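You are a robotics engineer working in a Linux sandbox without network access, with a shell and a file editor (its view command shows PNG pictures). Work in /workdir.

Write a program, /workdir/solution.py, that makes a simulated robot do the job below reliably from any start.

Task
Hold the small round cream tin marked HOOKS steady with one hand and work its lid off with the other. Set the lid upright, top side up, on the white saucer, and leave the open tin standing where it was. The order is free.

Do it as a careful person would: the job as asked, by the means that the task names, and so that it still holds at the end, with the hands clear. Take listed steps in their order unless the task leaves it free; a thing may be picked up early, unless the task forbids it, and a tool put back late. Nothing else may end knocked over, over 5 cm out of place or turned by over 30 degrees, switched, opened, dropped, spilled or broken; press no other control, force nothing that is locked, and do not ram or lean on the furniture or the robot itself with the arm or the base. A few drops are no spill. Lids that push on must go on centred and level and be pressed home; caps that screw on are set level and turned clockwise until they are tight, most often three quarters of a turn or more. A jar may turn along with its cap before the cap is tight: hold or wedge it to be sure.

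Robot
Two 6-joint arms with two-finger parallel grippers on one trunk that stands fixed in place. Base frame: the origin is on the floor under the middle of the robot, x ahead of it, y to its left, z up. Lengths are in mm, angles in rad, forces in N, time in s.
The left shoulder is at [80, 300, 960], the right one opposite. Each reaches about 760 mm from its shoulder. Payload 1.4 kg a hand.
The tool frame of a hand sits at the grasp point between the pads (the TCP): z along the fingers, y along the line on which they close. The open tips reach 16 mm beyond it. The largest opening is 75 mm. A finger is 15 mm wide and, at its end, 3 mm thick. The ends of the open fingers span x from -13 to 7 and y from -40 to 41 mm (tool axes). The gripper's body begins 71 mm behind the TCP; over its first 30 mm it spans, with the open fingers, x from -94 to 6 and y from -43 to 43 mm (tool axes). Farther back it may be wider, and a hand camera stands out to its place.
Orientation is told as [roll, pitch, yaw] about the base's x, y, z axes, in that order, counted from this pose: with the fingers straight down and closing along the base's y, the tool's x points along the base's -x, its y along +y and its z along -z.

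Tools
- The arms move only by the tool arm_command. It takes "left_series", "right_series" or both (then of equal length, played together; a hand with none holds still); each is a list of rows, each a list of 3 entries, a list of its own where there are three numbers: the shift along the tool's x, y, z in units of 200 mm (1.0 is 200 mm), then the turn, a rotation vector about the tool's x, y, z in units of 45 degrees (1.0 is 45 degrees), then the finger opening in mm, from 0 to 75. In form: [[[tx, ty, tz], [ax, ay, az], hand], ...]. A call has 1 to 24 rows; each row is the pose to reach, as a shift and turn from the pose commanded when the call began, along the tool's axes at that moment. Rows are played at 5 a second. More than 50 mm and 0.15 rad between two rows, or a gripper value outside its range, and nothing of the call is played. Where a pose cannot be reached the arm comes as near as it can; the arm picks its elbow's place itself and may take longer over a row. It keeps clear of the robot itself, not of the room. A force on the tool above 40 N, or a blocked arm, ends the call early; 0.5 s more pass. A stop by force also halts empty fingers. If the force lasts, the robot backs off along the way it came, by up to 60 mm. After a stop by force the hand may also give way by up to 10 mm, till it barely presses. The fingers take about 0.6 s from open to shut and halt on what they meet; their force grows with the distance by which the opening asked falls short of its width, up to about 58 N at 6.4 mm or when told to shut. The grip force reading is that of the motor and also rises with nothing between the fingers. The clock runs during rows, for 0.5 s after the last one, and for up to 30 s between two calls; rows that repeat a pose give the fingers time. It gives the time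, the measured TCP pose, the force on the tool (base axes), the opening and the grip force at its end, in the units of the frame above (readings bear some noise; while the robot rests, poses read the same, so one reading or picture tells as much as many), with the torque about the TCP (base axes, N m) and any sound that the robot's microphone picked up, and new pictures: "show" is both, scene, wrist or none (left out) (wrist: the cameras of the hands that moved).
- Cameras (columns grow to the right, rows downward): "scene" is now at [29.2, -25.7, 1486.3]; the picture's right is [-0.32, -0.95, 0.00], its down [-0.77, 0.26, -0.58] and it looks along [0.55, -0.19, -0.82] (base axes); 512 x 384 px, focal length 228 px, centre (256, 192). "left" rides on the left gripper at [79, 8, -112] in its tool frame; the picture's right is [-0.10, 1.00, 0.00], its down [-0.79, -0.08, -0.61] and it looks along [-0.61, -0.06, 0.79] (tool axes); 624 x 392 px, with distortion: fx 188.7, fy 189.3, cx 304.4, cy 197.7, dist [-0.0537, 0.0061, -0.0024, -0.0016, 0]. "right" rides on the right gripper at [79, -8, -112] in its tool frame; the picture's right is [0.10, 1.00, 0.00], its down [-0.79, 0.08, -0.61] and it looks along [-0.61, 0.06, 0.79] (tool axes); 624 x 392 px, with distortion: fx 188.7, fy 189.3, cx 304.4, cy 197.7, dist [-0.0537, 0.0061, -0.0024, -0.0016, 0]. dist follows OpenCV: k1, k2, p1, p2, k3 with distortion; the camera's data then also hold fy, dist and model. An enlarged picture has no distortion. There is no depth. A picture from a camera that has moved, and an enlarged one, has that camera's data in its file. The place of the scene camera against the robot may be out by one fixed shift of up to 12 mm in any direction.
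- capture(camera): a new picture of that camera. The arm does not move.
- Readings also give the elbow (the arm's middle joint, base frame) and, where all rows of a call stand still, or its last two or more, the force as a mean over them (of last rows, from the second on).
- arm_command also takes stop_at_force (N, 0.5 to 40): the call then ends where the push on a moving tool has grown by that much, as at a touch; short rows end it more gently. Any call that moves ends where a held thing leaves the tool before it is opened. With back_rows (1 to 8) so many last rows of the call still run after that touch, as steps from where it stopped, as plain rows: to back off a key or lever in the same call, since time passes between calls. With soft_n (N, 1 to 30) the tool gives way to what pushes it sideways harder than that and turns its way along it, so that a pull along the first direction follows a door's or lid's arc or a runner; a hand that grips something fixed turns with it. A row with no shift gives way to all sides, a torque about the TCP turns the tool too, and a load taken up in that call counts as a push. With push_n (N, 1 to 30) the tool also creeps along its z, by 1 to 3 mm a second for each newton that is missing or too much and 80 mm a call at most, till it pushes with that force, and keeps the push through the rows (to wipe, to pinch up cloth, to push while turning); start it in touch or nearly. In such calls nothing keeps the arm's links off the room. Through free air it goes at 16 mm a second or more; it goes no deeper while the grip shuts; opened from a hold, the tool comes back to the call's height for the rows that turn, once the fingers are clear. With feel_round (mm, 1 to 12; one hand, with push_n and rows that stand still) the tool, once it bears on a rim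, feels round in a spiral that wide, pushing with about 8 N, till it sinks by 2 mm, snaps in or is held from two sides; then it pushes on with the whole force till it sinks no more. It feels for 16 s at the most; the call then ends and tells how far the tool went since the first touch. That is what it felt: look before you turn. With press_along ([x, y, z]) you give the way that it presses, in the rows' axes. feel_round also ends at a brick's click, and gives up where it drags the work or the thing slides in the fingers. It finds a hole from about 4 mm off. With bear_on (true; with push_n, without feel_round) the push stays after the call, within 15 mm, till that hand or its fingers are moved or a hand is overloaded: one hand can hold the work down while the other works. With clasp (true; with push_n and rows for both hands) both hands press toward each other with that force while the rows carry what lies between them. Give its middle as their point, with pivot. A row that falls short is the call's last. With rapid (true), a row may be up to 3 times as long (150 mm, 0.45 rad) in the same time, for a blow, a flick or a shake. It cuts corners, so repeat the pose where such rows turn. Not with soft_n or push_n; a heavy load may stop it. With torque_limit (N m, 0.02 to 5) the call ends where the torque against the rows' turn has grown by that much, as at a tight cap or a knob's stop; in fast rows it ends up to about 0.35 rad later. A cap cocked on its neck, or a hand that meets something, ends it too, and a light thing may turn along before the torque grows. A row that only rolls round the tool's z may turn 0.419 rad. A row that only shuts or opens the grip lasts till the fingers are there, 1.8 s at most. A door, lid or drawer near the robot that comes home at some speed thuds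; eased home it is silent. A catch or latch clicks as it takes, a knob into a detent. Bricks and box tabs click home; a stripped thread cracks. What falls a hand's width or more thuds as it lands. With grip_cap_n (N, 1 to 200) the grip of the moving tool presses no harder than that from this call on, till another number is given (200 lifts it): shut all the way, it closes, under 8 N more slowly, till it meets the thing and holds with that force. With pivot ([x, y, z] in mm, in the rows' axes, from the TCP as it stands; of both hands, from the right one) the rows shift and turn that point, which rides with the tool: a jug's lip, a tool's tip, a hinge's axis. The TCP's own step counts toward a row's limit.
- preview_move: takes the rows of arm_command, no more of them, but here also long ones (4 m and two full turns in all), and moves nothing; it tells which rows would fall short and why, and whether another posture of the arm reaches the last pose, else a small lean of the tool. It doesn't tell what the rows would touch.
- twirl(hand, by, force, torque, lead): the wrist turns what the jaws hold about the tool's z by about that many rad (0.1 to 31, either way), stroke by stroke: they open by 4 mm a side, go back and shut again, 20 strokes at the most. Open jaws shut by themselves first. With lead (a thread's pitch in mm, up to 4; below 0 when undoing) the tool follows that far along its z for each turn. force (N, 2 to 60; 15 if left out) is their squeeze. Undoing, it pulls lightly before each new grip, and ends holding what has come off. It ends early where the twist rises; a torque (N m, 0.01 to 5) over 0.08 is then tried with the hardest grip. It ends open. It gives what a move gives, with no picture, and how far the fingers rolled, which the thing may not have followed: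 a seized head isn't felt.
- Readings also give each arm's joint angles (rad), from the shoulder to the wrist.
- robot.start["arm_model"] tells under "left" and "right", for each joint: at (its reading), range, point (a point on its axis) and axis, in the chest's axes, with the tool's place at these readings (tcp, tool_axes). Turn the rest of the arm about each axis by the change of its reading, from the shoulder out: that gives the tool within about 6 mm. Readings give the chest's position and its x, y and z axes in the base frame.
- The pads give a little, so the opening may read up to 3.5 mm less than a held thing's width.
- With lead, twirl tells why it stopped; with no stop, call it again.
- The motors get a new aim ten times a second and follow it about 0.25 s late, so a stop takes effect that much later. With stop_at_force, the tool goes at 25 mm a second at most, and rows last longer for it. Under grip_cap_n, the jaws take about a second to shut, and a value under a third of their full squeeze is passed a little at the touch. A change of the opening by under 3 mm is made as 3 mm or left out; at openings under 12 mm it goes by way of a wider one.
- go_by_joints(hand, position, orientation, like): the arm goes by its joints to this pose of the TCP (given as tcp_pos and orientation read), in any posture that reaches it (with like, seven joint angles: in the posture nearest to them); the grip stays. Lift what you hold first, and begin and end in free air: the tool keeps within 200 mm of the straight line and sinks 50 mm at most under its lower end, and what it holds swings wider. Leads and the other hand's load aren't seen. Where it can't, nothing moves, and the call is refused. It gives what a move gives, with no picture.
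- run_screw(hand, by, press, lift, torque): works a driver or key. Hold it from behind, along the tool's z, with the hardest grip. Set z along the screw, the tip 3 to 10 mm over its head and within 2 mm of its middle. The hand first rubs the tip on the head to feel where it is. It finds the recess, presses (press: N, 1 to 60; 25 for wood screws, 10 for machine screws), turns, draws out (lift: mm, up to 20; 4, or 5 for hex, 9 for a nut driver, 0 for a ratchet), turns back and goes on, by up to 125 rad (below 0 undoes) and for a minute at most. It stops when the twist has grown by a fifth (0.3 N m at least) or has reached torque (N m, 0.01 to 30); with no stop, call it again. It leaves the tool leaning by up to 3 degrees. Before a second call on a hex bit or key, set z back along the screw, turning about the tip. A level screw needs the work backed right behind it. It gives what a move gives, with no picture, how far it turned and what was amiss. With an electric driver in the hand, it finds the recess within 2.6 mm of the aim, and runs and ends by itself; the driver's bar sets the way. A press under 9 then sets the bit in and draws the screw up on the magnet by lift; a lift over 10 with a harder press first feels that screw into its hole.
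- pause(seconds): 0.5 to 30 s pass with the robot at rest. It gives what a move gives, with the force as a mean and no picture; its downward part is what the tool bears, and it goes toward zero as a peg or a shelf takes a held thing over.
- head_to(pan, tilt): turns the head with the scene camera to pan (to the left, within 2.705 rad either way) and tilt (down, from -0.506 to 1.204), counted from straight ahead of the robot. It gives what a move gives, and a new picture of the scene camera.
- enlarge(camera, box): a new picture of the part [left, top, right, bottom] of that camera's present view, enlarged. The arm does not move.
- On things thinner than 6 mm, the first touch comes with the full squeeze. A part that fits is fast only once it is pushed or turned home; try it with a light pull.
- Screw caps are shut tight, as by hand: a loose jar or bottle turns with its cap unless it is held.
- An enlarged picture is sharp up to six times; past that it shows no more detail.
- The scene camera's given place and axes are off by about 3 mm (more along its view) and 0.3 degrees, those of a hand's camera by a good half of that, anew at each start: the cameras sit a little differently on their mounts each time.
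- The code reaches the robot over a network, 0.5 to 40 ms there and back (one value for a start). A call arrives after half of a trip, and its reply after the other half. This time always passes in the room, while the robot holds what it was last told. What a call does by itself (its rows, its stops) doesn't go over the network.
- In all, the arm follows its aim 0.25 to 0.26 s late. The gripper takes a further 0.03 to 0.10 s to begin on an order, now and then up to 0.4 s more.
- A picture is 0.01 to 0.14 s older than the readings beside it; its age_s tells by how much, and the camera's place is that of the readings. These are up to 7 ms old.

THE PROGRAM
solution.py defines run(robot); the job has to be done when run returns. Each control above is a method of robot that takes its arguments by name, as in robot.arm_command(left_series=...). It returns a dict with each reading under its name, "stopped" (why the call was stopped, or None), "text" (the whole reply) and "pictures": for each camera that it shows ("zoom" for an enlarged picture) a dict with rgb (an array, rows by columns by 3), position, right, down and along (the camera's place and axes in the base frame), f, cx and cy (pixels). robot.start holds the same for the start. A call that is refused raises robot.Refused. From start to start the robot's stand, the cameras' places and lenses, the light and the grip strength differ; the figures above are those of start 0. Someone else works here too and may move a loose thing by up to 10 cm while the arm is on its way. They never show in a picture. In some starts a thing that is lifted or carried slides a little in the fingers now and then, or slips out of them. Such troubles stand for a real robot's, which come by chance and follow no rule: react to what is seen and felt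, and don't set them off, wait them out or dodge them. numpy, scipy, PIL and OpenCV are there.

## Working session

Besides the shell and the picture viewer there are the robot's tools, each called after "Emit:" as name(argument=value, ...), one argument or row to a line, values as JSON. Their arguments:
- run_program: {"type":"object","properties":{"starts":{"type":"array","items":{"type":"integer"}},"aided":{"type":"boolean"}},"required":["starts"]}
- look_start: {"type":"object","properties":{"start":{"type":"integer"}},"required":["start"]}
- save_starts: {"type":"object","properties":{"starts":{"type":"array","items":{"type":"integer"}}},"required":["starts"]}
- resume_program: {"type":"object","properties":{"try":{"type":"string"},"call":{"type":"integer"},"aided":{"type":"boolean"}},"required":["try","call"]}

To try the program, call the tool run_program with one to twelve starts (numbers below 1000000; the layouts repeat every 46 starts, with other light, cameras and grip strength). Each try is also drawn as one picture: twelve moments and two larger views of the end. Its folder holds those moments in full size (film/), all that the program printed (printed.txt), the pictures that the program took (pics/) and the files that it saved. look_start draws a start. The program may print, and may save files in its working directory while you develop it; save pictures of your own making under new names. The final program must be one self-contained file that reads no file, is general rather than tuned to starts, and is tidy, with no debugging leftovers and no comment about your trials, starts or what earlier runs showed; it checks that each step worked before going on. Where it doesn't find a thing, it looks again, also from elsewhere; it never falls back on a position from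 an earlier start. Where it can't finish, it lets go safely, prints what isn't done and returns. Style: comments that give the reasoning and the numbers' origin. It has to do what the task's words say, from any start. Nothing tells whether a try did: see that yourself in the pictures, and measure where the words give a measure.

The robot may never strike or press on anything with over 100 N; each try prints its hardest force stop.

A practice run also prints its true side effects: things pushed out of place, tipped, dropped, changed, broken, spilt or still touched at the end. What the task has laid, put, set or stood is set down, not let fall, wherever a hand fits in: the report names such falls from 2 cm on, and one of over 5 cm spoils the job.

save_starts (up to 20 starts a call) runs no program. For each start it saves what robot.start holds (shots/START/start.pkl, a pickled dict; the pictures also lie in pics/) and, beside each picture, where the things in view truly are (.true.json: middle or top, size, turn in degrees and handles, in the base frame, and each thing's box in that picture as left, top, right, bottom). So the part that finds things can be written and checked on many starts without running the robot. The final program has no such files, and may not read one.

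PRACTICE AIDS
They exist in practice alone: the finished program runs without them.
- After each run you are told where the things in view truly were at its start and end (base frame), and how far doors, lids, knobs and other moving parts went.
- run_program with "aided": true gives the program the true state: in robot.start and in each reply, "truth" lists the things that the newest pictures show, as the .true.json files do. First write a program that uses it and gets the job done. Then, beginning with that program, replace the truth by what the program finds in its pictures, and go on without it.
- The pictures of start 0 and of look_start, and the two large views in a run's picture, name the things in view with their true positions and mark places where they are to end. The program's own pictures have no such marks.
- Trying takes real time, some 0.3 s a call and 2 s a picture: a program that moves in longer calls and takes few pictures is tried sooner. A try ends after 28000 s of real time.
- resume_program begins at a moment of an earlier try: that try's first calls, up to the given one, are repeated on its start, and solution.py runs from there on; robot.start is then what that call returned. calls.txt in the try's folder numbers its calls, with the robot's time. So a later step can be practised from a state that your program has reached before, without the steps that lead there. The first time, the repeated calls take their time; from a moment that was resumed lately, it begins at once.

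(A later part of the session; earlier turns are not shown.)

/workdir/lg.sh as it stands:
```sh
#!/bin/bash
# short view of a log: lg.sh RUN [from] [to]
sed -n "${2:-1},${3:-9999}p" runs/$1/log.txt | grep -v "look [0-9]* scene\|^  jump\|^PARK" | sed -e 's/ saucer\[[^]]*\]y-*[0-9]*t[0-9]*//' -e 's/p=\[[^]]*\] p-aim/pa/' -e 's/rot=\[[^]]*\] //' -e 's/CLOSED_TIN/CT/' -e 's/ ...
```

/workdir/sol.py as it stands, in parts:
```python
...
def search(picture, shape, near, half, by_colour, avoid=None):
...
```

```bash
cd /workdir && sed -n 1,40p runs/032_start22/log.txt | cut -c1-250 | grep -v jump; grep -n "^[A-Z]" runs/032_start22/log.txt | awk '{printf "%s ",$0}'
```

```text
PARK None None []
calib left [-1.6 -0.4  0.3]
calib right [-2.5  1.9  3.4]
PARK 6 5.4 []
  look 9 scene #0 SAUCER [ 625.1 -296.3  864.5] ax[ 0.2 -0.1] q=0.88 sc=0.91  | tin[ 670. -100.  886.]y-90t0 saucer[ 630. -300.  868.]y-90t0 in lid[ 670. -100.  908.]y-90t0
  look 11 scene #1 OPEN_TIN [846.2 214.7 841. ] ax[-0.1 -0. ] q=0.71 sc=0.46  | tin[ 670. -100.  886.]y-90t0 saucer[ 630. -300.  868.]y-90t0 in lid[ 670. -100.  908.]y-90t0
  look 12 scene #2 LID [ 641.9 -268.7  867.7] ax[0. 0.] q=0.00 sc=0.29 NONE | tin[ 670. -100.  886.]y-90t0 saucer[ 630. -300.  868.]y-90t0 in lid[ 670. -100.  908.]y-90t0
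  look 14 scene #3 LID [667.6 -96.9 901.5] ax[ 0.3 -0.2] q=0.72 sc=0.63  | tin[ 670. -100.  886.]y-90t0 saucer[ 630. -300.  868.]y-90t0 in lid[ 670. -100.  908.]y-90t0
MOVE_LID 14 6.7 []
TAKE 14 6.7 [17]
  look 17 right #4 LID [690.9 -90.8 851.9] ax[ 0.4 -0.6] q=0.72 sc=0.50 s=66.0 side=15.7 h=102.7 th=39.4 roll=-0.5 w=75.0 | tin[ 670. -100.  886.]y-90t0 in lid[ 670. -100.  908.]y-90t0 saucer[ 630. -300.  868.]y-90t0
  go 19 15.0 n=2 err=[0.7 0.5 1.3] [-0.3  0.2  0.2] r p=[ 616.8 -113.9  893.3] p-aim=[ 0.8 -1.3  8.4] rot=[ 0.2 -0.8  0.1] F=[2.8 1.1 0.8] w=75.0 g=0.0
  look 20 right #5 LID [689.5 -90.7 857.5] ax[ 0.5 -0.7] q=0.62 sc=0.41 s=61.0 side=0.8 h=29.1 th=39.6 roll=0.2 w=75.0 | tin[ 670. -100.  886.]y-90t0 in lid[ 670. -100.  908.]y-90t0 saucer[ 630. -300.  868.]y-90t0
  go 22 17.2 n=2 err=[-0.3 -0.1 -2.5] [ 0.   0.3 -0. ] r p=[ 645.  -104.4  878.7] p-aim=[ 1.4 -0.9  8.9] rot=[ 0.3 -0.9 -0.2] F=[-5.5 -3.5  2.4] w=75.0 g=0.0
  look 23 right #6 LID [689.1 -90.5 857.8] ax[ 0.6 -0.7] q=0.81 sc=0.39 s=30.9 side=0.3 h=14.3 th=39.6 roll=-0.1 w=75.0 | tin[ 670. -100.  886.]y-90t0 in lid[ 670. -100.  908.]y-90t0 saucer[ 630. -300.  868.]y-90t0
  look 26 right #7 LID [687.1 -90.1 857.9] ax[ 0.6 -0.7] q=0.69 sc=0.46 s=15.1 side=0.2 h=13.4 th=39.4 roll=0.1 w=75.0 | tin[671. -98. 886.]y-89t0 in lid[671. -98. 908.]y-89t0 saucer[ 630. -300.  868.]y-90t0
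  look 30 right #8 LID [692.  -87.7 860. ] ax[ 0.5 -0.8] q=0.64 sc=0.43 s=12.1 side=0.6 h=12.9 th=38.8 roll=0.0 w=75.0 | tin[677. -96. 886.]y-89t0 in lid[677. -96. 908.]y-89t0 saucer[ 630. -300.  868.]y-90t0
  look 32 right #9 LID [692.6 -87.  858.5] ax[ 0.5 -0.9] q=0.69 sc=0.43 s=14.6 side=0.6 h=13.1 th=40.4 roll=-0.1 w=75.0 | tin[677. -96. 886.]y-89t0 in lid[677. -96. 908.]y-89t0 saucer[ 630. -300.  868.]y-90t0
  look 34 right #10 LID [695.  -86.  858.9] ax[ 0.5 -0.8] q=0.69 sc=0.43 s=13.2 side=0.8 h=13.4 th=39.3 roll=-0.0 w=75.0 | tin[679. -95. 886.]y-89t0 in lid[679. -95. 908.]y-89t0 saucer[ 630. -300.  868.]y-90t0
  look 36 right #11 LID [698.  -84.5 858.6] ax[ 0.5 -0.9] q=0.61 sc=0.44 s=12.5 side=0.6 h=13.3 th=38.9 roll=-0.1 w=75.0 | tin[682. -93. 886.]y-89t0 in lid[682. -93. 908.]y-89t0 saucer[ 630. -300.  868.]y-90t0
  CLOSE az=16.8 n=13 s=12.5 side=0.6 h=13.3 th=38.9 roll=-0.1 w=75.0
  jaws 37 (55.0, 4) r p=[672.8 -92.5 878.5] p-aim=[ 5.1 -1.  18.5] rot=[ 0.8 -2.3 -0.4] F=[-5.7 -2.6  1.5] w=74.5 g=5.7
  jaws 38 (55.0, 12) r p=[672.8 -92.4 878.5] p-aim=[ 5.1 -0.9 18.5] rot=[ 0.8 -2.3 -0.2] F=[-5.4 -2.2  2. ] w=74.3 g=8.8
  jaws 39 (55.0, 25) r p=[672.8 -92.2 878.5] p-aim=[ 5.1 -0.7 18.5] rot=[ 0.8 -2.3 -0.2] F=[-3.9 -1.6  2.5] w=74.0 g=24.0
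  jaws 40 (75.0,) r p=[673.2 -92.8 879.5] p-aim=[ 5.5 -1.3 19.5] rot=[ 0.9 -2.3 -0.3] F=[ 3.1  0.9 -0.5] w=75.0 g=0.1
  jaws 42 (55.0, 4) r p=[672.3 -92.1 879.7] p-aim=[ 1.9 -1.6 -2. ] rot=[ 0.   0.1 -0.2] F=[ 4.6  1.3 -0.3] w=74.5 g=6.0
  jaws 43 (55.0, 12) r p=[672.3 -92.1 879.7] p-aim=[ 1.9 -1.6 -2. ] rot=[ 0.   0.  -0.2] F=[ 4.1  0.8 -0.2] w=74.3 g=9.2
  jaws 44 (55.0, 25) r p=[672.3 -92.  879.7] p-aim=[ 1.9 -1.5 -2. ] rot=[ 0.   0.  -0.2] F=[3.8 0.6 0.3] w=74.0 g=23.6
  jaws 45 (75.0,) r p=[672.5 -92.5 879.4] p-aim=[ 2.1 -2.  -2.3] rot=[ 0.   0.  -0.2] F=[-1.6 -0.4 -0.2] w=75.0 g=0.1
  jaws 47 (55.0, 4) r p=[671.1 -92.5 879.8] p-aim=[ 1.6 -1.8 -2.8] rot=[ 0.1 -0.3 -0.2] F=[ 7.   1.3 -0.7] w=74.5 g=6.0
  jaws 48 (55.0, 12) r p=[670.5 -92.9 879.6] p-aim=[ 1.  -2.2 -3. ] rot=[ 0.1 -0.  -0.2] F=[-2.2 -0.5  0.5] w=74.1 g=9.1
  jaws 49 (55.0, 25) r p=[670.3 -92.6 879.7] p-aim=[ 0.8 -1.9 -2.9] rot=[ 0.1 -0.  -0.2] F=[3.9 1.2 1.2] w=74.0 g=24.1
  jaws 50 (75.0,) r p=[670.6 -93.2 879.4] p-aim=[ 1.1 -2.5 -3.2] rot=[ 0.1 -0.  -0.2] F=[-1.5 -0.5 -0.9] w=75.0 g=0.0
  jaws 52 (55.0, 4) r p=[670.3 -92.5 879.6] p-aim=[ 2.5 -1.3 -1. ] rot=[ 0.2 -0.4 -0.2] F=[7.1 1.5 0.6] w=74.5 g=6.1
  jaws 53 (55.0, 12) r p=[670.3 -92.7 879.5] p-aim=[ 2.5 -1.5 -1.1] rot=[ 0.2 -0.3 -0.1] F=[3.8 1.1 1.2] w=74.1 g=9.0
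  jaws 54 (55.0, 25) r p=[670.2 -92.1 879.3] p-aim=[ 2.4 -0.9 -1.3] rot=[ 0.2 -0.3 -0.3] F=[ 0.6 -1.2  0.4] w=74.0 g=24.3
  SQ right LID True 74.0
1:PARK None None [] 6:PARK 6 5.4 [] 11:MOVE_LID 14 6.7 [] 12:TAKE 14 6.7 [17] 43:CARRY_TO 55 55.4 [17] 45:LAY_LID 57 58.1 [] 46:CARRY_TO 57 58.1 [0] 49:SET_DOWN 61 62.0 [0] 50:CARRY_TO 61 62.0 [0] 52:LOWER 62 66.2 [] 63:PARK 75 81.7 [] 69:MOVE_LID 85 85.7 [] 70:TAKE 85 85.7 [-1] 127:LET_GO 168 157.4 [] 128:RELEASE 168 157.4 [] 130:PARK 172 163.0 [] 139:FETCH_TIN 187 170.1 [] 140:TAKE 187 170.1 [1] 156:CARRY_TO 206 188.4 [12] 158:CARRY_TO 209 191.5 [44] 160:SET_DOWN 212 199.2 [44] 161:CARRY_TO 212 199.2 [44] 163:LOWER 213 200.4 [] 175:PARK 227 215.5 [] 180:OPEN_TIN 235 220.2 [] 181:TAKE 235 220.2 [-91] 196:TAKE 257 241.5 [69] 213:PULL_LID 277 260.2 [] 223:CARRY_TO 285 267.6 [69] 225:LAY_LID 287 270.8 [] 226:CARRY_TO 287 270.8 [1] 229:SET_DOWN 290 274.1 [1] 230:CARRY_TO 290 274.1 [1] 232:LOWER 292 279.1 [] 240:RELEASE 302 293.0 [] 242:PARK 306 298.6 [] 248:RETURN_TIN 316 305.3 [] 249:TAKE 316 305.3 [34] 264:CARRY_TO 333 321.1 [40] 266:CARRY_TO 335 323.4 [18] 268:SET_DOWN 337 327.9 [18] 269:CARRY_TO 337 327.9 [18] 271:LOWER 338 328.8 [] 279:PARK 348 338.9 [] 
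```

View /workdir/runs/032_start22/film.png

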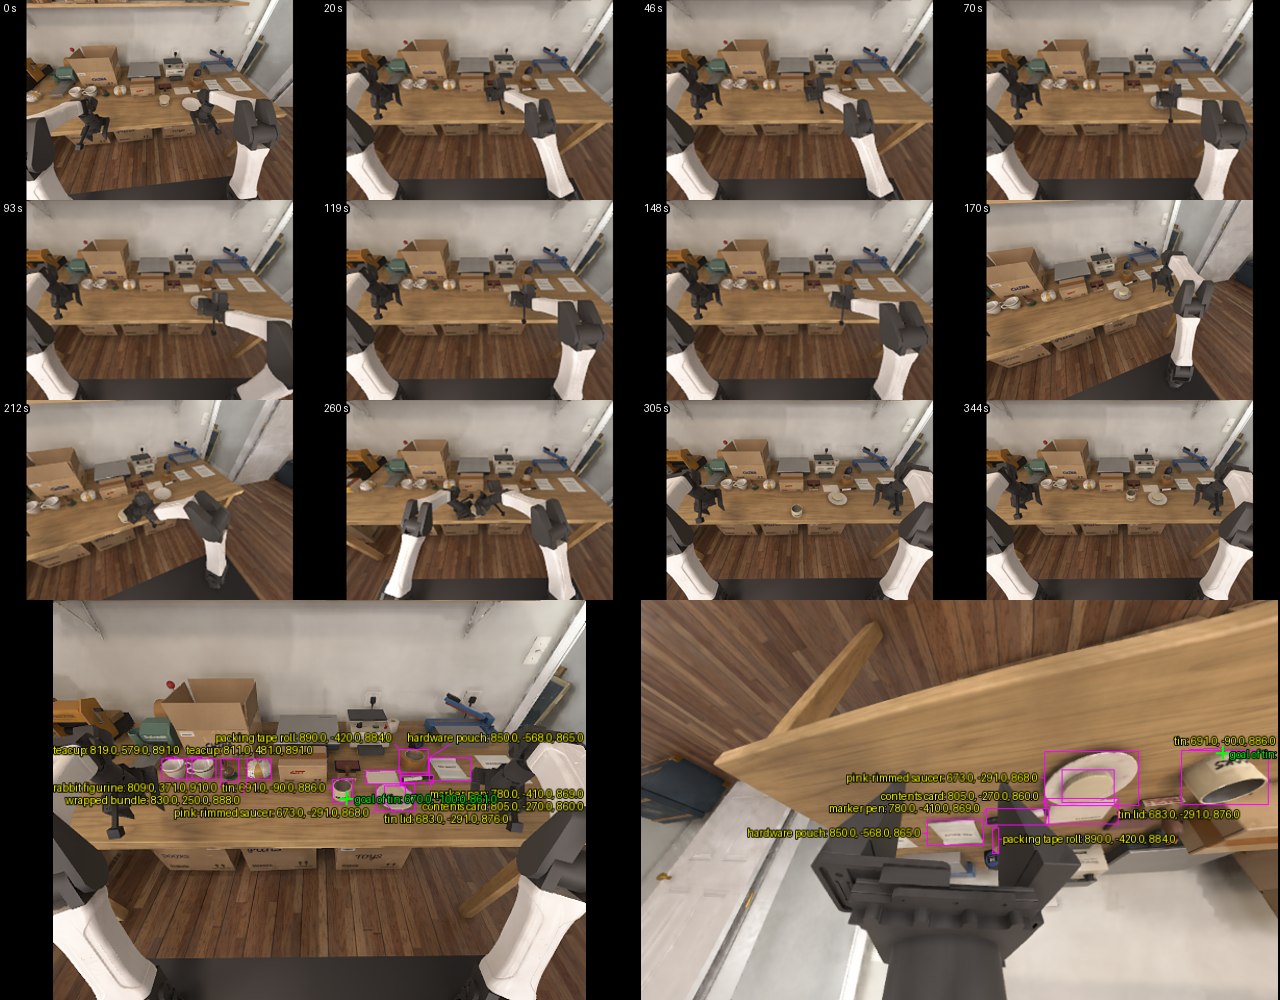

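```bash
cd /workdir && python3 - <<'EOF'
import glob,re,collections,numpy as np
D=collections.defaultdict(list)
for f in glob.glob('runs/02[78]_*/log.txt')+glob.glob('runs/032_*/log.txt'):
    for l in open(f):
        m=re.match(r'  look \d+ (\w+) (?:#\d+ )?(\w+) \[([^\]]*)\].*sc=([\d.]+)',l)
        if not m: continue
        cam,sh,p,sc=m.groups(); p=np.array(p.split(),float)
        nm={'SAUCER':'saucer','LID':'in lid'}.get(sh,r'(?:^| )tin')
        t=re.search(nm+r'\[([^\]]*)\]',l.split('|')[1])
        ok=t is not None and np.linalg.norm(np.array(t.group(1).split(),float)[:2]-p[:2])<22
        D[(cam=='scene',sh,ok,'NONE' in l)].append(float(sc))
for k in sorted(D): print(k,len(D[k]),np.percentile(D[k],[0,5,50,95,100]).round(2))
EOF
n=$(grep -n "^PULL_LID" runs/032_start23/log.txt | cut -d: -f1); W=215 ./lg.sh 032_start23 $((n-17)) $((n+85)) | grep -v "^ mv"
```

```text
(False, 'CLOSED_TIN', np.True_, False) 367 [0.42 0.5  0.66 0.74 0.77]
(False, 'LID', np.False_, False) 145 [0.38 0.4  0.47 0.53 0.57]
(False, 'LID', np.False_, True) 2 [0.25 0.25 0.27 0.29 0.29]
(False, 'LID', np.True_, False) 129 [0.39 0.45 0.66 0.73 0.76]
(False, 'LID', np.True_, True) 1 [0.45 0.45 0.45 0.45 0.45]
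(False, 'OPEN_TIN', np.True_, False) 169 [0.43 0.46 0.53 0.76 0.77]
(False, 'SAUCER', np.True_, False) 21 [0.59 0.6  0.7  0.78 0.78]
(False, 'TIN_TOP', np.True_, False) 113 [0.65 0.76 0.87 0.9  0.91]
(True, 'CLOSED_TIN', np.True_, False) 48 [0.56 0.7  0.74 0.77 0.8 ]
(True, 'LID', np.False_, True) 24 [0.27 0.27 0.3  0.37 0.44]
(True, 'LID', np.True_, False) 47 [0.45 0.52 0.62 0.7  0.7 ]
(True, 'LID', np.True_, True) 2 [0.4  0.4  0.42 0.43 0.43]
(True, 'OPEN_TIN', np.False_, False) 3 [0.46 0.46 0.46 0.47 0.47]
(True, 'OPEN_TIN', np.False_, True) 47 [0.23 0.25 0.27 0.38 0.4 ]
(True, 'OPEN_TIN', np.True_, False) 54 [0.79 0.8  0.83 0.86 0.87]
(True, 'OPEN_TIN', np.True_, True) 1 [0.27 0.27 0.27 0.27 0.27]
(True, 'SAUCER', np.True_, False) 105 [0.77 0.83 0.89 0.91 0.92]
 look 96 right #23 CT [536. 21.2 862.4] ax[-2. -0.3] q=0.84 sc=0.72 s=17.5 side=-0.7 h=46.9 th=39.9 roll=-0.2 w=75.1 | tin[534. 16. 886.]y-68t0 in lid[534. 16. 908.]y-68t0
 look 100 right #24 CT [535.9 20.7 862.2] ax[-1.9 -0.3] q=0.78 sc=0.66 s=10.2 side=0.8 h=46.4 th=39.9 roll=-0.2 w=75.1 | tin[534. 16. 886.]y-68t0 in lid[534. 16. 908.]y-68t0
 CLOSE az=73.8 n=7 s=10.2 side=0.8 h=46.4 th=39.9 roll=-0.2 w=75.1
 jaws 101 (55.0, 6) r pa=[ 4. -1.6 7.7] F=[2.7 0.3 2.5] w=73.7 g=7.4
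 jaws 102 (55.0, 25) r pa=[ 4.1 -1.9 7.6] F=[-4.1 -1.3 -0.2] w=73.2 g=20.6
 jaws 103 (55.0, 200) r pa=[ 4. -1.7 7.6] F=[-1.8 -1.5 0.3] w=72.9 g=55.7
 jaws 104 (75.0,) r pa=[ 3.9 -1.5 7.6] F=[-1. -1. 1.7] w=75.1 g=0.0
 jaws 106 (55.0, 6) r pa=[ 3.3 0.7 -0.2] F=[3.3 1.2 0.7] w=73.7 g=9.3
 jaws 107 (55.0, 25) r pa=[ 3.2 0.8 -0.2] F=[4.2 1.6 0.3] w=73.2 g=21.1
 jaws 108 (55.0, 200) r pa=[ 3.1 0.9 -0.2] F=[3.5 1.6 0.1] w=72.9 g=55.6
 jaws 109 (75.0,) r pa=[ 3. 0.9 -0.2] F=[2.2 0.8 0.8] w=75.1 g=0.0
 jaws 111 (55.0, 6) r pa=[ 3.4 1.9 -1.9] F=[4. 2.6 0.2] w=73.2 g=7.9
 jaws 112 (55.0, 25) r pa=[ 3.4 1.9 -1.9] F=[ 2.8 2.1 -0.2] w=72.9 g=20.7
 jaws 113 (55.0, 200) r pa=[ 3.4 1.9 -1.9] F=[3.3 1.7 0.2] w=72.4 g=56.0
 SQ right CT True 72.4
 look 114 right #25 CT [536.9 18.1 862.8] ax[-1.9 -0.4] q=0.72 sc=0.65 s=10.6 side=1.1 h=44.3 th=39.8 roll=-0.0 w=72.4 | tin[534. 15. 886.]y-68t0 in lid[534. 15. 908.]y-68t0
 held right az=74 s=10.6 side=1.1 h=44.3 th=39.8 roll=-0.0 w=72.4
PULL_LID 114 106.0 []
 !! 119 109.8 None ['heard: pop']
CARRY_TO 120 111.3 [74]
 go 124 115.1 n=4 err=[ 0.6 -0.1 -1.7] [-0. 0.1 -0.1] r pa=[-0.7 -0.1 1.6] F=[1. 1.1 1.8] w=72.1 g=54.5
LAY_LID 124 115.1 []
CARRY_TO 124 115.1 [4]
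 go 125 118.4 n=1 err=[ 2.2 -1.5 -1.2] [ 0.3 -0.3 -0.6] r pa=[-2.2 1.5 1.2] F=[-5.8 0.7 -1.9] w=72.1 g=55.1
 look 127 right #26 SAUCER [ 632. -252.3 861.8] ax[-0.6 1.4] q=0.74 sc=0.65 s=8.9 side=4.1 h=52.1 th=38.8 roll=1.5 w=72.1 | tin[533. 13. 886.]y-68t0 in lid[ 631. -254. 918.]y-136t2
SET_DOWN 127 118.4 [4]
CARRY_TO 127 118.4 [4]
 go 129 123.7 n=2 err=[1.9 0.7 2.2] [-0. -0.3 -0.1] r pa=[-1.2 -1.5 3.6] F=[-6.6 -1.3 1.4] w=72.4 g=55.0
LOWER 129 123.7 []
 jaws 134 (75.0,) r pa=[0.6 0.6 0.7] F=[-0.2 -0.5 0.3] w=75.1 g=0.0
 jaws 136 (55.0, 30) r pa=[ 1. -0.1 -4.2] F=[ 4. -0.4 0. ] w=73.7 g=26.5
CARRY_TO 136 132.1 [4]
 go 137 133.8 n=1 err=[ 1.2 0.5 -2.5] [ 0. 0.4 -0.1] r pa=[-1.2 -0.5 2.5] F=[-9.5 -0.9 -0.6] w=73.7 g=25.7
LOWER 137 133.8 []
ROCK 142 137.8 []
 jaws 143 (55.0,) r pa=[ 7.3 -0.2 16.3] F=[-2. -0.2 3.2] w=68.6 g=53.3
 !! 145 142.3 stopped in row 4 (right hand): the held thing left the tool; the commanded pose is now the measured one ['stopped in row 4 (right hand): the held thing left the tool; the commanded pose is now the meas
 xx move a move ended early (stopped in row 4 (right hand): the held thing left the tool; the commanded pose is now the measured one)
 jaws 148 (75.0,) r pa=[0.9 0.3 0. ] F=[4.1 0.9 0.7] w=75.1 g=0.0
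 jaws 150 (55.0, 30) r pa=[-0.4 0.3 -4.5] F=[ 4.1 0.2 -0.2] w=56.2 g=0.1
 jaws 151 (75.0,) r pa=[-0.4 -0.3 -4.8] F=[ 0.3 0.3 -1.1] w=75.1 g=0.0
RELEASE 152 153.1 []
 jaws 154 (75.0,) l pa=[-0.2 -0.2 0.3] F=[-1.1 0.7 0.1] w=74.5 g=0.0
MOVE_LID 168 165.1 []
TAKE 168 165.1 [4]
 look 171 right #32 LID [ 693.8 -246. 887. ] ax[2.8 0.4] q=0.00 sc=0.45 NONE | tin[533. 14. 886.]y-68t0 in lid[ 708. -245. 877.]y-34t17
 xx take the right camera does not see the lid where it should be
 xx take the right camera does not see the lid where it should be
 xx move_lid the right camera does not see the lid where it should be
LET_GO 171 169.3 []
RELEASE 171 169.3 []
 jaws 173 (75.0,) r pa=[-1.1 0.2 -1.7] F=[-3.7 -0.1 -0.9] w=75.1 g=0.1
MOVE_LID 185 179.2 []
TAKE 185 179.2 [4]
 look 188 right #38 LID [ 701. -242.9 884.1] ax[ 3.6 -0. ] q=0.46 sc=0.46 s=65.2 side=10.8 h=55.1 th=37.1 roll=-0.4 w=75.1 | tin[533. 14. 886.]y-68t0 in lid[ 708. -245. 877.]y-34t17
 go 189 185.4 n=1 err=[-0.1 0.9 -3.1] [ 0.2 0.5 -0.1] r pa=[ 0.1 -0.9 3.1] F=[-2.4 -0.8 -0.9] w=75.1 g=0.0
 look 190 right #39 LID [ 697.7 -242.6 883. ] ax[ 5.6 -0.2] q=0.46 sc=0.49 s=59.8 side=1.5 h=38.6 th=37.5 roll=-0.5 w=75.1 | tin[533. 14. 886.]y-68t0 in lid[ 708. -245. 877.]y-34t17
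 go 192 187.6 n=2 err=[ 0.2 0.1 -0.9] [ 0.1 0.1 -0.2] r pa=[-0.4 -2. 4.8] F=[-5.3 -0.4 -1. ] w=75.1 g=0.0
 look 193 right #40 LID [ 705.4 -247.6 896.2] ax[ 5.8 -0.1] q=0.72 sc=0.58 s=37.8 side=-5.5 h=-1.2 th=39.7 roll=-0.0 w=75.1 | tin[533. 14. 886.]y-68t0 in lid[ 708. -245. 877.]y-34t17
 look 196 right #41 LID [ 716.1 -252.1 900. ] ax[6. 0.2] q=0.80 sc=0.55 s=27.6 side=-3.4 h=2.3 th=39.7 roll=0.3 w=75.1 | tin[533. 14. 886.]y-68t0 in lid[ 708. -245. 877.]y-34t17
 look 200 right #42 LID [ 731.1 -244.2 900.7] ax[6. 0.2] q=0.78 sc=0.53 s=26.8 side=6.0 h=3.3 th=40.2 roll=-0.0 w=75.1 | tin[533. 14. 886.]y-68t0 in lid[ 708. -245. 877.]y-34t17
 !! 201 192.6 None ['right hand out of reach, approached as far as the arm can: row 1 (row 1: the arm is stretched; short by 3.0 mm and 0.0 rad)']
 xx move a move ended early (out of reach)
 xx close_in a move ended early (out of reach)
 xx take a move ended early (out of reach)
 xx take a move ended early (out of reach)
 xx move_lid a move ended early (out of reach)
LET_GO 201 192.6 []
RELEASE 201 192.6 []
 jaws 203 (75.0,) r pa=[0. 0.2 0.2] F=[-1.5 -0.9 0.7] w=75.1 g=0.1
```

```bash
cd /workdir && n=$(grep -n "^PULL_LID" runs/032_start32/log.txt | head -1 | cut -d: -f1); W=250 ./lg.sh 032_start32 $((n-20)) $((n+62)) | grep -v "^ go\|label" | sed -e 's/ mv \([0-9]*\) \([lr]\) pa=[^F]*F=\[[^]]*\] w=\([0-9.]*\) g=[0-9.]*$/mv\2 \3/' | tr '\n' '~' | sed -e 's/~mv/ mv/g' | tr '~' '\n'
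```

```text
 SQ left CT True 65.8
 look 83 left #19 TIN_TOP [535. 18.2 869.1] ax[-5.4 2.1] q=0.79 sc=0.88 s=-2.3 side=-0.5 h=18.1 th=49.7 roll=-0.7 w=65.8 | tin[539. 21. 886.]y-72t0 in lid[539. 21. 908.]y-72t0
 held left az=-91 s=-2.3 side=-0.5 h=18.1 th=49.7 roll=-0.7 w=65.8
TAKE 83 74.9 [69]
 look 86 right #20 CT [536. 20.7 860.2] ax[ 1.6 -1.3] q=0.77 sc=0.68 s=77.5 side=1.1 h=106.0 th=40.7 roll=-1.6 w=75.0 | tin[539. 21. 886.]y-72t0 in lid[538. 21. 908.]y-72t0
 look 89 right #21 CT [535.2 22. 860.3] ax[ 1.4 -1.3] q=0.83 sc=0.72 s=61.7 side=0.4 h=72.2 th=40.0 roll=0.5 w=75.0 | tin[539. 21. 886.]y-72t0 in lid[539. 21. 908.]y-72t0
 look 92 right #22 CT [536.7 21. 859.9] ax[ 1.4 -1.3] q=0.80 sc=0.71 s=30.1 side=-0.6 h=50.2 th=40.0 roll=0.0 w=75.0 | tin[539. 21. 886.]y-72t0 in lid[539. 21. 908.]y-72t0
 look 95 right #23 CT [537.2 20.8 859.9] ax[ 1.3 -1.2] q=0.85 sc=0.72 s=16.4 side=-0.5 h=45.0 th=39.9 roll=-0.1 w=75.0 | tin[539. 21. 886.]y-72t0 in lid[539. 21. 908.]y-72t0
 look 99 right #24 CT [537.2 20.7 859.8] ax[ 1.4 -1.3] q=0.77 sc=0.70 s=10.1 side=-0.8 h=46.6 th=40.2 roll=-0.2 w=75.0 | tin[539. 21. 886.]y-72t0 in lid[539. 21. 908.]y-72t0
 CLOSE az=69.3 n=7 s=10.1 side=-0.8 h=46.6 th=40.2 roll=-0.2 w=75.0
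 jaws 100 (55.0, 6) r pa=[ 1.3 -1.8 3.3] F=[-2.3 -1.8 1.1] w=73.0 g=4.8
 jaws 101 (55.0, 25) r pa=[ 1.3 -1.7 3.2] F=[-1.9 -2.1 1.1] w=72.2 g=22.5
 jaws 102 (55.0, 200) r pa=[ 1.3 -1.7 3.2] F=[-1.6 -1.8 1.6] w=71.9 g=50.1
 SQ right CT True 71.9
 look 103 right #25 CT [536.8 20.7 859.7] ax[ 1.5 -1.2] q=0.78 sc=0.66 s=10.0 side=-0.1 h=46.7 th=40.1 roll=-0.3 w=71.9 | tin[539. 21. 886.]y-71t0 in lid[539. 21. 908.]y-71t0
 held right az=69 s=10.0 side=-0.1 h=46.7 th=40.1 roll=-0.3 w=71.9
PULL_LID 103 93.6 []
 mv 104 l pa=[-1. -1.3 10.3] F=[-3.6 1.9 4.8] w=65.3 g=47.5 | r p=[528.9 -5. 913.3] p-aim=[ 1.1 -2.5 -3.1] rot=[-0.3 -0.2 -0. ] F=[-5.5 -3. -2.6] w=71.6 g=48.0
 mv 105 l pa=[-1.6 -3.3 17.2] F=[ 0.3 -0.4 4.2] w=65.3 g=47.4 | r p=[528.1 -7.2 914.4] p-aim=[ 0.1 -5.4 -9. ] rot=[-1.4 0.3 -0.3] F=[-9.8 -4.1 -4.7] w=71.4 g=47.9
 mv 106 l pa=[-1.9 -7. 23.7] F=[ 3.6 -0.4 3.3] w=65.3 g=46.9 | r p=[528.6 -8.8 914.9] p-aim=[ -0.2 -9.4 -15.5] rot=[-2.5 0.8 -0.8] F=[ 0.4 -1.1 -3.2] w=71.3 g=47.4
 mv 107 l pa=[-1.7 -9.2 29.9] F=[0.3 0.9 6.1] w=65.3 g=47.4 | r p=[528.4 -8.4 915. ] p-aim=[ -0.8 -12.6 -22.4] rot=[-3.6 1.3 -1.2] F=[-4.4 -3. -5. ] w=71.3 g=47.0
 mv 108 l pa=[ -1.4 -11.1 36.5] F=[ 1.3 -0.4 6.7] w=65.3 g=47.4 | r p=[528.3 -8.3 915.5] p-aim=[ -1.4 -15.9 -28.9] rot=[-4.7 1.8 -1.5] F=[ 3.5 -0.5 -5.4] w=71.2 g=46.3
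 mv 109 l pa=[ -1.2 -12.7 43. ] F=[-0.1 -0.1 7.8] w=65.3 g=47.5 | r p=[528.4 -8.4 916. ] p-aim=[ -2. -19.3 -35.4] rot=[-5.9 2.5 -1.9] F=[ 5.5 0.2 -5.8] w=71.2 g=46.0
 mv 110 l pa=[ -1.2 -15.6 49.4] F=[0.5 1.3 9.6] w=65.3 g=46.8 | r p=[528.4 -8.2 915.8] p-aim=[ -2.5 -22.4 -42.6] rot=[-6.9 3.2 -2.3] F=[-8.1 -5.3 -8.1] w=71.2 g=46.5
 mv 111 l pa=[ -0.7 -17.5 55.9] F=[-2.1 2.2 9.4] w=65.3 g=47.3 | r p=[528.8 -7.7 916. ] p-aim=[ -2.7 -25.1 -49.4] rot=[-7.8 4.1 -2.9] F=[ 2. -0.4 -6.3] w=71.0 g=46.4
 mv 112 l pa=[ -0.2 -19.9 62.6] F=[ 4. 0.8 11.1] w=65.3 g=47.5 | r p=[528.7 -7.6 916.3] p-aim=[ -3. -27.8 -56.1] rot=[-8.7 4.8 -3.4] F=[-0.9 -2.2 -9.5] w=71.0 g=45.6
 mv 113 l pa=[ 0.1 -21.9 68.8] F=[-2.5 1. 11.1] w=65.3 g=47.4 | r p=[528.9 -7.4 916.5] p-aim=[ -3.2 -30.4 -62.9] rot=[-9.4 5.6 -4.1] F=[ 0.7 -2.1 -9.1] w=71.0 g=45.7
 mv 114 l pa=[ 0.3 -23.9 75.4] F=[-6.1 2.5 13.4] w=65.3 g=47.2 | r p=[529.1 -7.3 917.2] p-aim=[ -3.1 -32.8 -69.2] rot=[-10.1 6.3 -4.7] F=[ 9.4 -0.1 -9.4] w=71.0 g=45.8
 mv 115 l pa=[ 0.9 -25.7 82. ] F=[-3.9 1.8 15.1] w=65.3 g=47.2 | r p=[529.2 -7.4 917.3] p-aim=[ -3. -35.4 -76.1] rot=[-10.7 7.1 -5.3] F=[ -4.1 -4.5 -13. ] w=71.0 g=45.0
 mv 116 l pa=[ 1.7 -27.8 88.3] F=[-4.9 3.2 16.6] w=65.3 g=47.2 | r p=[528.9 -7.4 918.2] p-aim=[ -3.2 -38. -82.2] rot=[-11.3 7.8 -5.9] F=[ 3.4 -1.4 -12.7] w=71.0 g=45.2
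 mv 117 l pa=[-1.4 -2.6 3.9] F=[-4.5 0.2 -1.9] w=65.3 g=47.4 | r p=[526. -10.5 920.2] p-aim=[ -3.1 -6.3 -18.4] rot=[-1.6 2.1 -0.7] F=[ 6.8 2.5 -0.5] w=69.7 g=49.0
CARRY_TO 117 106.0 [69]
 !! 118 108.2 stopped in row 6 (left hand): the held thing left the tool; the commanded pose is now the measured one ['stopped in row 6 (left hand): the held thing left the tool; the commanded pose is now the measured one']
 xx move a move ended early (stopped in row 6 (left hand): the held thing left the tool; the commanded pose is now the measured one)
 xx go a move ended early (stopped in row 6 (left hand): the held thing left the tool; the commanded pose is now the measured one)
 xx carry_to a move ended early (stopped in row 6 (left hand): the held thing left the tool; the commanded pose is now the measured one)
 xx open_tin a move ended early (stopped in row 6 (left hand): the held thing left the tool; the commanded pose is now the measured one)
LET_GO 118 108.2 []
RELEASE 118 108.2 []
 jaws 120 (75.0,) l pa=[ 0.3 -1.6 0.8] F=[2. 0.2 0.5] w=75.0 g=0.0
LOWER 122 113.7 [] mvr 69.4 mvr 69.4 mvr 69.4 mvr 69.4 mvr 69.4 mvr 69.4 mvr 69.4 mvr 69.4 mvr 69.4 mvr 69.4
RELEASE 132 121.2 []
 jaws 134 (75.0,) r pa=[ 0.6 -0.4 1.5] F=[-0.9 0.3 -0.3] w=75.0 g=0.0
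FETCH_TIN 146 134.2 []
TAKE 146 134.2 [27]
 look 149 right #28 CT [536.6 -52.5 854.1] ax[ 1.7 -1. ] q=0.96 sc=0.66 s=83.8 side=4.5 h=110.5 th=35.5 roll=-1.6 w=75.0 | tin[538. -56. 886.]y-73t0 in lid[538. -56. 908.]y-74t0
 look 152 right #29 CT [538.3 -53.6 853.8] ax[ 1.5 -0.9] q=0.91 sc=0.75 s=62.5 side=-2.4 h=73.4 th=29.3 roll=0.2 w=75.0 | tin[538. -56. 886.]y-73t0 in lid[538. -56. 908.]y-74t0
 look 156 right #30 CT [539.8 -54.1 854.6] ax[ 1.5 -1. ] q=0.85 sc=0.56 s=31.1 side=-0.3 h=51.2 th=29.0 roll=-0.1 w=75.0 | tin[538. -56. 886.]y-73t0 in lid[538. -56. 908.]y-74t0
 look 159 right #31 CT [541.4 -56.8 854.5] ax[ 1.4 -1. ] q=0.85 sc=0.57 s=16.9 side=-2.3 h=46.6 th=28.7 roll=0.2 w=75.0 | tin[538. -56. 886.]y-73t0 in lid[538. -56. 908.]y-74t0
 look 163 right #32 CT [541.2 -56.8 855. ] ax[ 1.4 -1. ] q=0.75 sc=0.51 s=9.4 side=0.1 h=47.4 th=29.0 roll=-0.1 w=75.0 | tin[538. -56. 886.]y-73t0 in lid[538. -56. 908.]y-74t0
 CLOSE az=16.7 n=7 s=9.4 side=0.1 h=47.4 th=29.0 roll=-0.1 w=75.0
 jaws 164 (55.0, 6) r pa=[-2.3 0.1 0.1] F=[-1.9 -0.9 2.2] w=73.4 g=7.9
 jaws 165 (55.0, 25) r pa=[-2.1 0. 0.2] F=[-3.5 -2.1 -0.1] w=73.0 g=23.5
 SQ right CT True 73.0
 look 166 right #33 CT [541.5 -57.2 854.9] ax[ 1.4 -1.1] q=0.76 sc=0.58 s=9.3 side=-0.4 h=47.2 th=29.1 roll=-0.2 w=73.0 | tin[538. -56. 886.]y-73t0 in lid[538. -56. 908.]y-74t0
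 held right az=17 s=9.3 side=-0.4 h=47.2 th=29.1 roll=-0.2 w=73.0
CARRY_TO 166 153.6 [17]
CARRY_TO 168 155.8 [18]
```

```bash
cd /workdir && n=$(grep -n "held thing" runs/032_start27/log.txt | head -1 | cut -d: -f1); W=220 ./lg.sh 032_start27 $((n-8)) $((n+50)) | grep -v "^ mv\|xx"
```

```text
 CLOSE az=35.7 n=7 s=-5.6 side=-0.5 h=41.9 th=29.1 roll=0.2 w=75.0
 jaws 159 (55.0, 25) r pa=[ 0.1 -1.4 3.4] F=[-3.1 -2.3 0.3] w=65.2 g=24.5
 SQ right OPEN_TIN True 65.2
 look 160 right #34 OPEN_TIN [535.1 19.2 857.5] ax[ 1.8 -1.4] q=0.56 sc=0.47 s=-6.9 side=-0.6 h=42.2 th=29.4 roll=0.1 w=65.2 | tin[534. 19. 886.]y-74t0 in lid[ 638. -300. 875.]y-141t1
 held right az=36 s=-6.9 side=-0.6 h=42.2 th=29.4 roll=0.1 w=65.2
CARRY_TO 160 151.0 [36]
 go 162 153.3 n=2 err=[0.8 1.4 2.2] [ 0.2 -0.4 0. ] r pa=[ -3. -2.8 -16.3] F=[-0.9 -1.4 -2.5] w=65.2 g=24.2
CARRY_TO 162 153.3 [21]
 !! 163 155.0 stopped in row 5 (right hand): the held thing left the tool; the commanded pose is now the measured one ['stopped in row 5 (right hand): the held thing left the tool; the commanded pose is now the measured 
LET_GO 163 155.0 []
RELEASE 163 155.0 []
 jaws 165 (75.0,) r pa=[-0.1 0. -0.1] F=[0.1 0.4 0. ] w=74.5 g=0.1
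RETURN_TIN 175 164.3 []
TAKE 175 164.3 [32]
 look 178 right #38 OPEN_TIN [539.3 6.2 855.9] ax[ 1.1 -1.3] q=0.92 sc=0.73 s=77.1 side=-1.9 h=106.1 th=36.1 roll=-1.7 w=74.5 | tin[540. 7. 886.]y-91t0 in lid[ 638. -300. 875.]y-141t1
 go 180 171.6 n=2 err=[-0.4 -1.1 -1.1] [-0.3 0.4 0.2] r pa=[-0.7 1.2 5.7] F=[-1.4 0.8 2.3] w=74.5 g=0.0
 look 181 right #39 OPEN_TIN [539.3 3.8 856.3] ax[ 1.6 -1.1] q=0.69 sc=0.66 s=43.5 side=-2.6 h=71.3 th=28.0 roll=-0.0 w=74.5 | tin[540. 7. 886.]y-91t0 in lid[ 638. -300. 875.]y-141t1
 label -3.1403017689181993 32.4596982310818
 go 183 173.9 n=2 err=[-1.1 -0.4 -1.6] [-0.3 0.1 0. ] r pa=[ 0.1 -1.8 3.5] F=[-3.1 -2.8 -0.6] w=74.5 g=0.0
 look 184 right #40 OPEN_TIN [541.1 8.1 855.9] ax[ 1.7 -1.1] q=0.79 sc=0.50 s=17.0 side=3.3 h=49.1 th=28.8 roll=0.2 w=74.5 | tin[540. 7. 886.]y-91t0 in lid[ 638. -300. 875.]y-141t1
 look 187 right #41 OPEN_TIN [543. 5.5 856.4] ax[ 1.7 -1.2] q=0.65 sc=0.54 s=2.1 side=-1.4 h=41.5 th=29.1 roll=-0.4 w=74.5 | tin[540. 7. 886.]y-91t0 in lid[ 638. -300. 875.]y-141t1
 look 191 right #42 OPEN_TIN [541.6 6.7 857. ] ax[ 1.7 -1.2] q=0.57 sc=0.49 s=-7.7 side=0.2 h=44.7 th=29.1 roll=0.1 w=74.5 | tin[540. 7. 886.]y-91t0 in lid[ 638. -300. 875.]y-141t1
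 look 193 right #43 OPEN_TIN [541. 7.9 857.3] ax[ 1.6 -1.2] q=0.60 sc=0.52 s=-6.5 side=2.0 h=43.0 th=28.8 roll=-0.0 w=74.5 | tin[540. 7. 886.]y-91t0 in lid[ 638. -300. 875.]y-141t1
 look 195 right #44 OPEN_TIN [540.6 8.1 857. ] ax[ 1.6 -1.3] q=0.56 sc=0.54 s=-3.6 side=1.5 h=38.6 th=29.7 roll=-0.3 w=74.5 | tin[540. 7. 886.]y-91t0 in lid[ 638. -300. 875.]y-141t1
 look 197 right #45 OPEN_TIN [540.8 8.5 858. ] ax[ 1.6 -1.3] q=0.54 sc=0.54 s=-3.7 side=1.6 h=38.7 th=29.5 roll=-0.1 w=74.5 | tin[540. 7. 886.]y-91t0 in lid[ 638. -300. 875.]y-141t1
 CLOSE az=19.4 n=13 s=-3.7 side=1.6 h=38.7 th=29.5 roll=-0.1 w=74.5
 jaws 198 (55.0, 25) r pa=[-0.5 -2.1 -9.3] F=[2.5 0.7 1.1] w=65.0 g=24.4
 SQ right OPEN_TIN True 65.0
 look 199 right #46 OPEN_TIN [541.1 7.9 857.6] ax[ 1.5 -1.4] q=0.53 sc=0.46 s=-3.6 side=0.1 h=39.1 th=29.6 roll=-0.3 w=65.0 | tin[540. 7. 886.]y-91t0 in lid[ 638. -300. 875.]y-141t1
 held right az=19 s=-3.6 side=0.1 h=39.1 th=29.6 roll=-0.3 w=65.0
CARRY_TO 199 183.4 [19]
 go 201 185.3 n=2 err=[0.8 0.5 1.6] [ 0.2 -0.4 -0. ] r pa=[ -3. -3.7 -16. ] F=[-0.8 -1.5 -4.3] w=65.0 g=24.6
CARRY_TO 201 185.3 [21]
 go 207 192.9 n=6 err=[-2.8 -1.3 -4.6] [-0.4 0.9 -0. ] r pa=[13.1 7.2 33.4] F=[-5.1 -0.8 1.9] w=64.1 g=24.3
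SET_DOWN 207 192.9 [21]
CARRY_TO 207 192.9 [21]
 go 213 198.0 n=6 err=[ -5.7 -2. -10.8] [-0.5 1.5 0. ] r pa=[28.1 13. 71.5] F=[-1.4 -0.4 8.6] w=64.1 g=24.3
LOWER 213 198.0 []
 !! 216 200.6 stopped in row 1 (right hand): the arm was blocked; the commanded pose is now the measured one ['stops so far: 1', 'stopped in row 1 (right hand): the arm was blocked; the commanded pose is now the measured
LET_GO 216 200.6 []
LOWER 216 200.6 []
 !! 217 201.3 None ['stops so far: 1']
```

```bash
cd /workdir && n=$(grep -n "^PULL_LID" runs/032_start32/log.txt | tail -1 | cut -d: -f1); W=250 ./lg.sh 032_start32 $((n-1)) $((n+11)) | sed -e 's/g=[0-9.]*//g'; grep "held left" runs/032_start32/log.txt; grep "jaws 102\|jaws 82" runs/032_start32/log.txt; sed -n '/^PULL_LID 103/,+1p' runs/032_start32/log.txt
```

```text
 held right az=69 s=10.2 side=-0.1 h=43.7 th=40.2 roll=-0.0 w=71.8
PULL_LID 235 217.5 []
 mv 236 l pa=[-1.8 0.6 -1.9] F=[ 2.8 -0.6 0.8] w=65.3  | r p=[525.5 -7.7 910.4] p-aim=[ 0.2 -0.2 -10.2] rot=[-0.5 0.3 0. ] F=[-3.5 -1.5 -2.9] w=71.8 
 mv 237 l pa=[-2.7 -1.4 4.7] F=[2.4 0. 1.5] w=65.3  | r p=[525.9 -9.4 911.2] p-aim=[ 0.4 -2.6 -16.4] rot=[-1. 0.5 -0.2] F=[ 4.5 1.9 -3.2] w=71.6 
 mv 238 l pa=[-3.4 -3.3 11.2] F=[ 1.9 -0.7 2.8] w=65.3  | r p=[524.6 -9.6 911. ] p-aim=[ -0.9 -4.9 -23.6] rot=[-2.1 1.1 -0.5] F=[-2.2 -0.9 -4.5] w=71.4 
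 mv 239 l pa=[-4.4 -5.6 18.9] F=[0.2 0.2 3.9] w=65.3  | r p=[524. -10.7 913.3] p-aim=[ -2.4 -8.2 -28.3] rot=[-3.3 1.9 -0.7] F=[-3.5 -2.1 -6.3] w=71.4 
 mv 240 l pa=[-5. -7.6 25. ] F=[-5.3 0.9 5.2] w=65.3  | r p=[523.6 -10.2 914. ] p-aim=[ -4.3 -10.8 -34.6] rot=[-4.4 2.5 -0.9] F=[ 7. 1.8 -4.6] w=71.4 
 mv 241 l pa=[-4.7 -9.7 32. ] F=[ 2. -0.3 6.7] w=65.3  | r p=[524.1 -10.4 914. ] p-aim=[ -5.5 -13.8 -41.6] rot=[-5.5 3.1 -1.2] F=[-3.4 -1.7 -7.1] w=71.3 
 mv 242 l pa=[ -3.5 -12. 38.2] F=[-2.8 1.1 6.8] w=65.3  | r p=[525.4 -11.3 914.6] p-aim=[ -5.6 -17.5 -48. ] rot=[-6.5 3.7 -1.6] F=[-2.8 -1.3 -8.7] w=71.0 
 !! 243 224.0 None ['heard: pop']
 mv 243 l pa=[ -0.2 -12.6 43.8] F=[-1.7 -0.1 7. ] w=65.2  | r p=[531.6 3.4 955.8] p-aim=[ 0.3 -6.4 -13.8] rot=[-1.9 1.4 -0.9] F=[ 6.6 1.7 -0.1] w=71.0 
 mv 244 l pa=[-1.2 -1.7 -0.4] F=[0. 0.5 0.5] w=65.2  | r p=[525.5 -6.3 940.1] p-aim=[-0.3 0.5 3.9] rot=[ 0.4 -0.1 -0.1] F=[-8.8 -3.6 -2. ] w=71.0 
CARRY_TO 244 225.5 [69]
  held left az=-91 s=-2.3 side=-0.5 h=18.1 th=49.7 roll=-0.7 w=65.8
  held left az=-91 s=-1.9 side=-0.3 h=14.9 th=50.1 roll=-0.2 w=65.5
  jaws 82 (55.0, 200) l p=[533.2  31.8 895. ] p-aim=[-0.9 -1.1  3.7] rot=[ 0.1 -0.4  0. ] F=[-2.9  1.   0.4] w=65.8 g=49.1
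  jaws 102 (55.0, 200) r p=[529.1  -4.2 912.6] p-aim=[ 1.3 -1.7  3.2] rot=[ 0.  -0.4  0.1] F=[-1.6 -1.8  1.6] w=71.9 g=50.1
PULL_LID 103 93.6 []
    mv 104 l p=[533.1  31.6 894.6] p-aim=[-1.  -1.3 10.3] rot=[-0.3 -0.  -0.1] F=[-3.6  1.9  4.8] w=65.3 g=47.5 | r p=[528.9  -5.  913.3] p-aim=[ 1.1 -2.5 -3.1] rot=[-0.3 -0.2 -0. ] F=[-5.5 -3.  -2.6] w=71.6 g=48.0
```

```bash
cd /workdir && cat > pw.py <<'EOF'
import sys,re,glob
for d in sorted(glob.glob(f'runs/{sys.argv[1]}_*')):
    L=open(d+'/log.txt').read().split('\n'); out=[]
    for i,l in enumerate(L):
        if 'CLOSE az' in l:
            w=[re.findall(r' w=([\d.]+)',m)[-1] for m in L[i+1:i+4] if m.startswith('  jaws') and '(75' not in m]
            g=dict(re.findall(r'(\w+)=([-\d.]+)',l))
            if float(g['th'])>35: out.append(f"[{'L' if float(g['th'])>45 else 'R'} s{g['s']} h{g['h']} w{w[-1] if w else ''}]")
        if l.startswith('LOWER') and 'w=' in L[i+1] and float(re.findall(r'w=([\d.]+)',L[i+1])[0])>67 and out: out.append('low'+re.findall(r'w=([\d.]+)',L[i+1])[0])
        if l.startswith('PULL_LID'):
            k=[j for j,m in enumerate(L[i:i+30]) if 'pop' in m]; out.append(f'pop{k[0] if k else None}')
    print(d[9:],' '.join(out[:12]))
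EOF
python3 pw.py 032
```

```text
start18 [L s-1.4 h12.8 w65.7] [R s11.5 h46.2 w72.3] pop6 low72.0
start22 [R s12.5 h13.3 w74.0] low74.0 [R s9.2 h7.2 w54.1] [R s18.3 h8.4 w54.2] [R s12.1 h8.4 w54.1] [R s8.3 h6.2 w54.1] low71.9 [L s-2.4 h14.8 w64.8] [R s10.5 h44.2 w72.2] pop6 low68.7
start23 [L s-1.9 h13.8 w64.5] [R s10.2 h46.4 w72.9] pop5 low72.1 low73.7 [R s8.9 h2.6 w54.0]
start24 [L s-1.9 h17.1 w65.3] [R s10.9 h45.5 w71.4] pop4 low71.2
start25 [L s-1.6 h13.4 w65.3] [R s11.6 h46.3 w71.3] pop6 low69.9
start26 [L s-0.8 h13.2 w64.8] [R s11.2 h46.3 w72.1] pop7 low71.8
start27 [L s-1.6 h17.2 w65.0] [R s11.2 h45.6 w72.0] pop6 low68.9
start28 [L s-1.3 h16.6 w64.5] [R s11.3 h46.1 w73.0] pop4 low71.8
start29 [L s-2.1 h14.0 w64.5] [R s10.2 h45.9 w72.8] pop6 low69.4
start30 [L s-0.9 h12.7 w65.0] [R s10.8 h44.4 w71.8] pop5 low71.4
start31 [L s-1.3 h14.2 w65.0] [R s10.7 h46.3 w72.8] pop6 low72.0
start32 [L s-2.8 h17.5 w65.8] [R s10.1 h46.6 w71.9] popNone low69.4 low73.0 [L s-1.9 h14.9 w65.5] [R s10.1 h43.9 w71.8] pop8 low71.0
```

```bash
cd /workdir && for s in 22 27 29; do n=$(grep -n "^PULL_LID" runs/032_start$s/log.txt | tail -1 | cut -d: -f1); echo == $s; W=200 ./lg.sh 032_start$s $((n+8)) $((n+27)) | grep "go \|look\|mv.* r pa\|jaws" | grep -v "mv.* l pa" | sed -e 's/err=.*pa=/pa=/' -e 's/F=\[[^]]*\]//' -e 's/tin\[[^]]*\]y-*[0-9]*t[0-9]*//' | head -9; done; grep -c . runs/032_start29/calls.txt
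```

```text
== 22
 go 287 270.8 n=2 pa=[ 0. 0.6 -9.7]  w=68.7 g=50.2
 go 288 274.1 n=1 pa=[-2.4 1.4 2.6]  w=68.7 g=50.3
 look 290 right #72 SAUCER [ 673.9 -291.8 863.2] ax[-0.7 -0.9] q=0.79 sc=0.70 s=14.1 side=-6.6 h=52.3 th=40.9 roll=-0.1 w=68.7 |  in lid[ 675. -284. 918.]y-139t0
 go 292 279.1 n=2 pa=[-0.7 3.1 7. ]  w=68.7 g=50.3
 mv 293 r pa=[-0.7 2.1 8.1]  w=68.7 g=49.6
 mv 294 r pa=[ 0.9 1.6 11.8]  w=68.7 g=49.7
 mv 295 r pa=[ 4.3 0.9 15.5]  w=68.7 g=49.8
 mv 296 r pa=[ 7.3 1.2 19.4]  w=68.7 g=50.5
 jaws 298 (75.0,) r pa=[ 1. -0.3 1.5]  w=75.0 g=0.0
== 27
 go 112 100.0 n=2 pa=[-1.2 -0.1 -7.9]  w=71.7 g=48.5
 go 114 104.0 n=2 pa=[-3.1 2. 1.4]  w=68.9 g=45.8
 look 116 right #25 SAUCER [ 630.9 -301. 855.6] ax[ 1.2 -1.1] q=0.87 sc=0.78 s=10.1 side=0.8 h=55.6 th=40.7 roll=-0.3 w=68.9 |  in lid[ 636. -301. 920.]y-141t3
 go 118 109.6 n=2 pa=[ 0. -0.5 5.9]  w=68.9 g=45.0
 mv 119 r pa=[ 0.9 -1.7 6.3]  w=68.9 g=44.5
 mv 120 r pa=[ 2.4 -1.2 9.7]  w=68.9 g=45.2
 mv 121 r pa=[ 5.2 -0.1 12.7]  w=68.9 g=44.3
 mv 122 r pa=[ 7.7 -0.5 16.8]  w=68.9 g=45.4
 jaws 124 (75.0,) r pa=[0.8 0.7 1.3]  w=75.0 g=0.0
== 29
 go 118 109.7 n=3 pa=[ -3. -0.2 -11.2]  w=72.2 g=54.7
 go 119 113.1 n=1 pa=[-2. 2.2 -0.7]  w=69.4 g=56.5
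 look 121 right #26 SAUCER [ 632. -301.4 862.2] ax[-0.7 -0.3] q=0.74 sc=0.71 s=11.3 side=-2.1 h=51.2 th=40.8 roll=0.8 w=69.4 |  in lid[ 634. -298. 916.]y-142t1
 go 123 118.7 n=2 pa=[-0.6 0.1 5.4]  w=69.4 g=57.1
 mv 124 r pa=[-0.3 -0.6 5.3]  w=69.4 g=55.9
 mv 125 r pa=[ 1.6 -1.4 8.8]  w=69.4 g=56.7
 mv 126 r pa=[ 4.1 -1.6 12.7]  w=69.4 g=56.7
 mv 127 r pa=[ 6.4 -2.3 16.3]  w=69.4 g=56.2
 jaws 129 (75.0,) r pa=[0.6 0.4 1.1]  w=75.0 g=0.0
192
```

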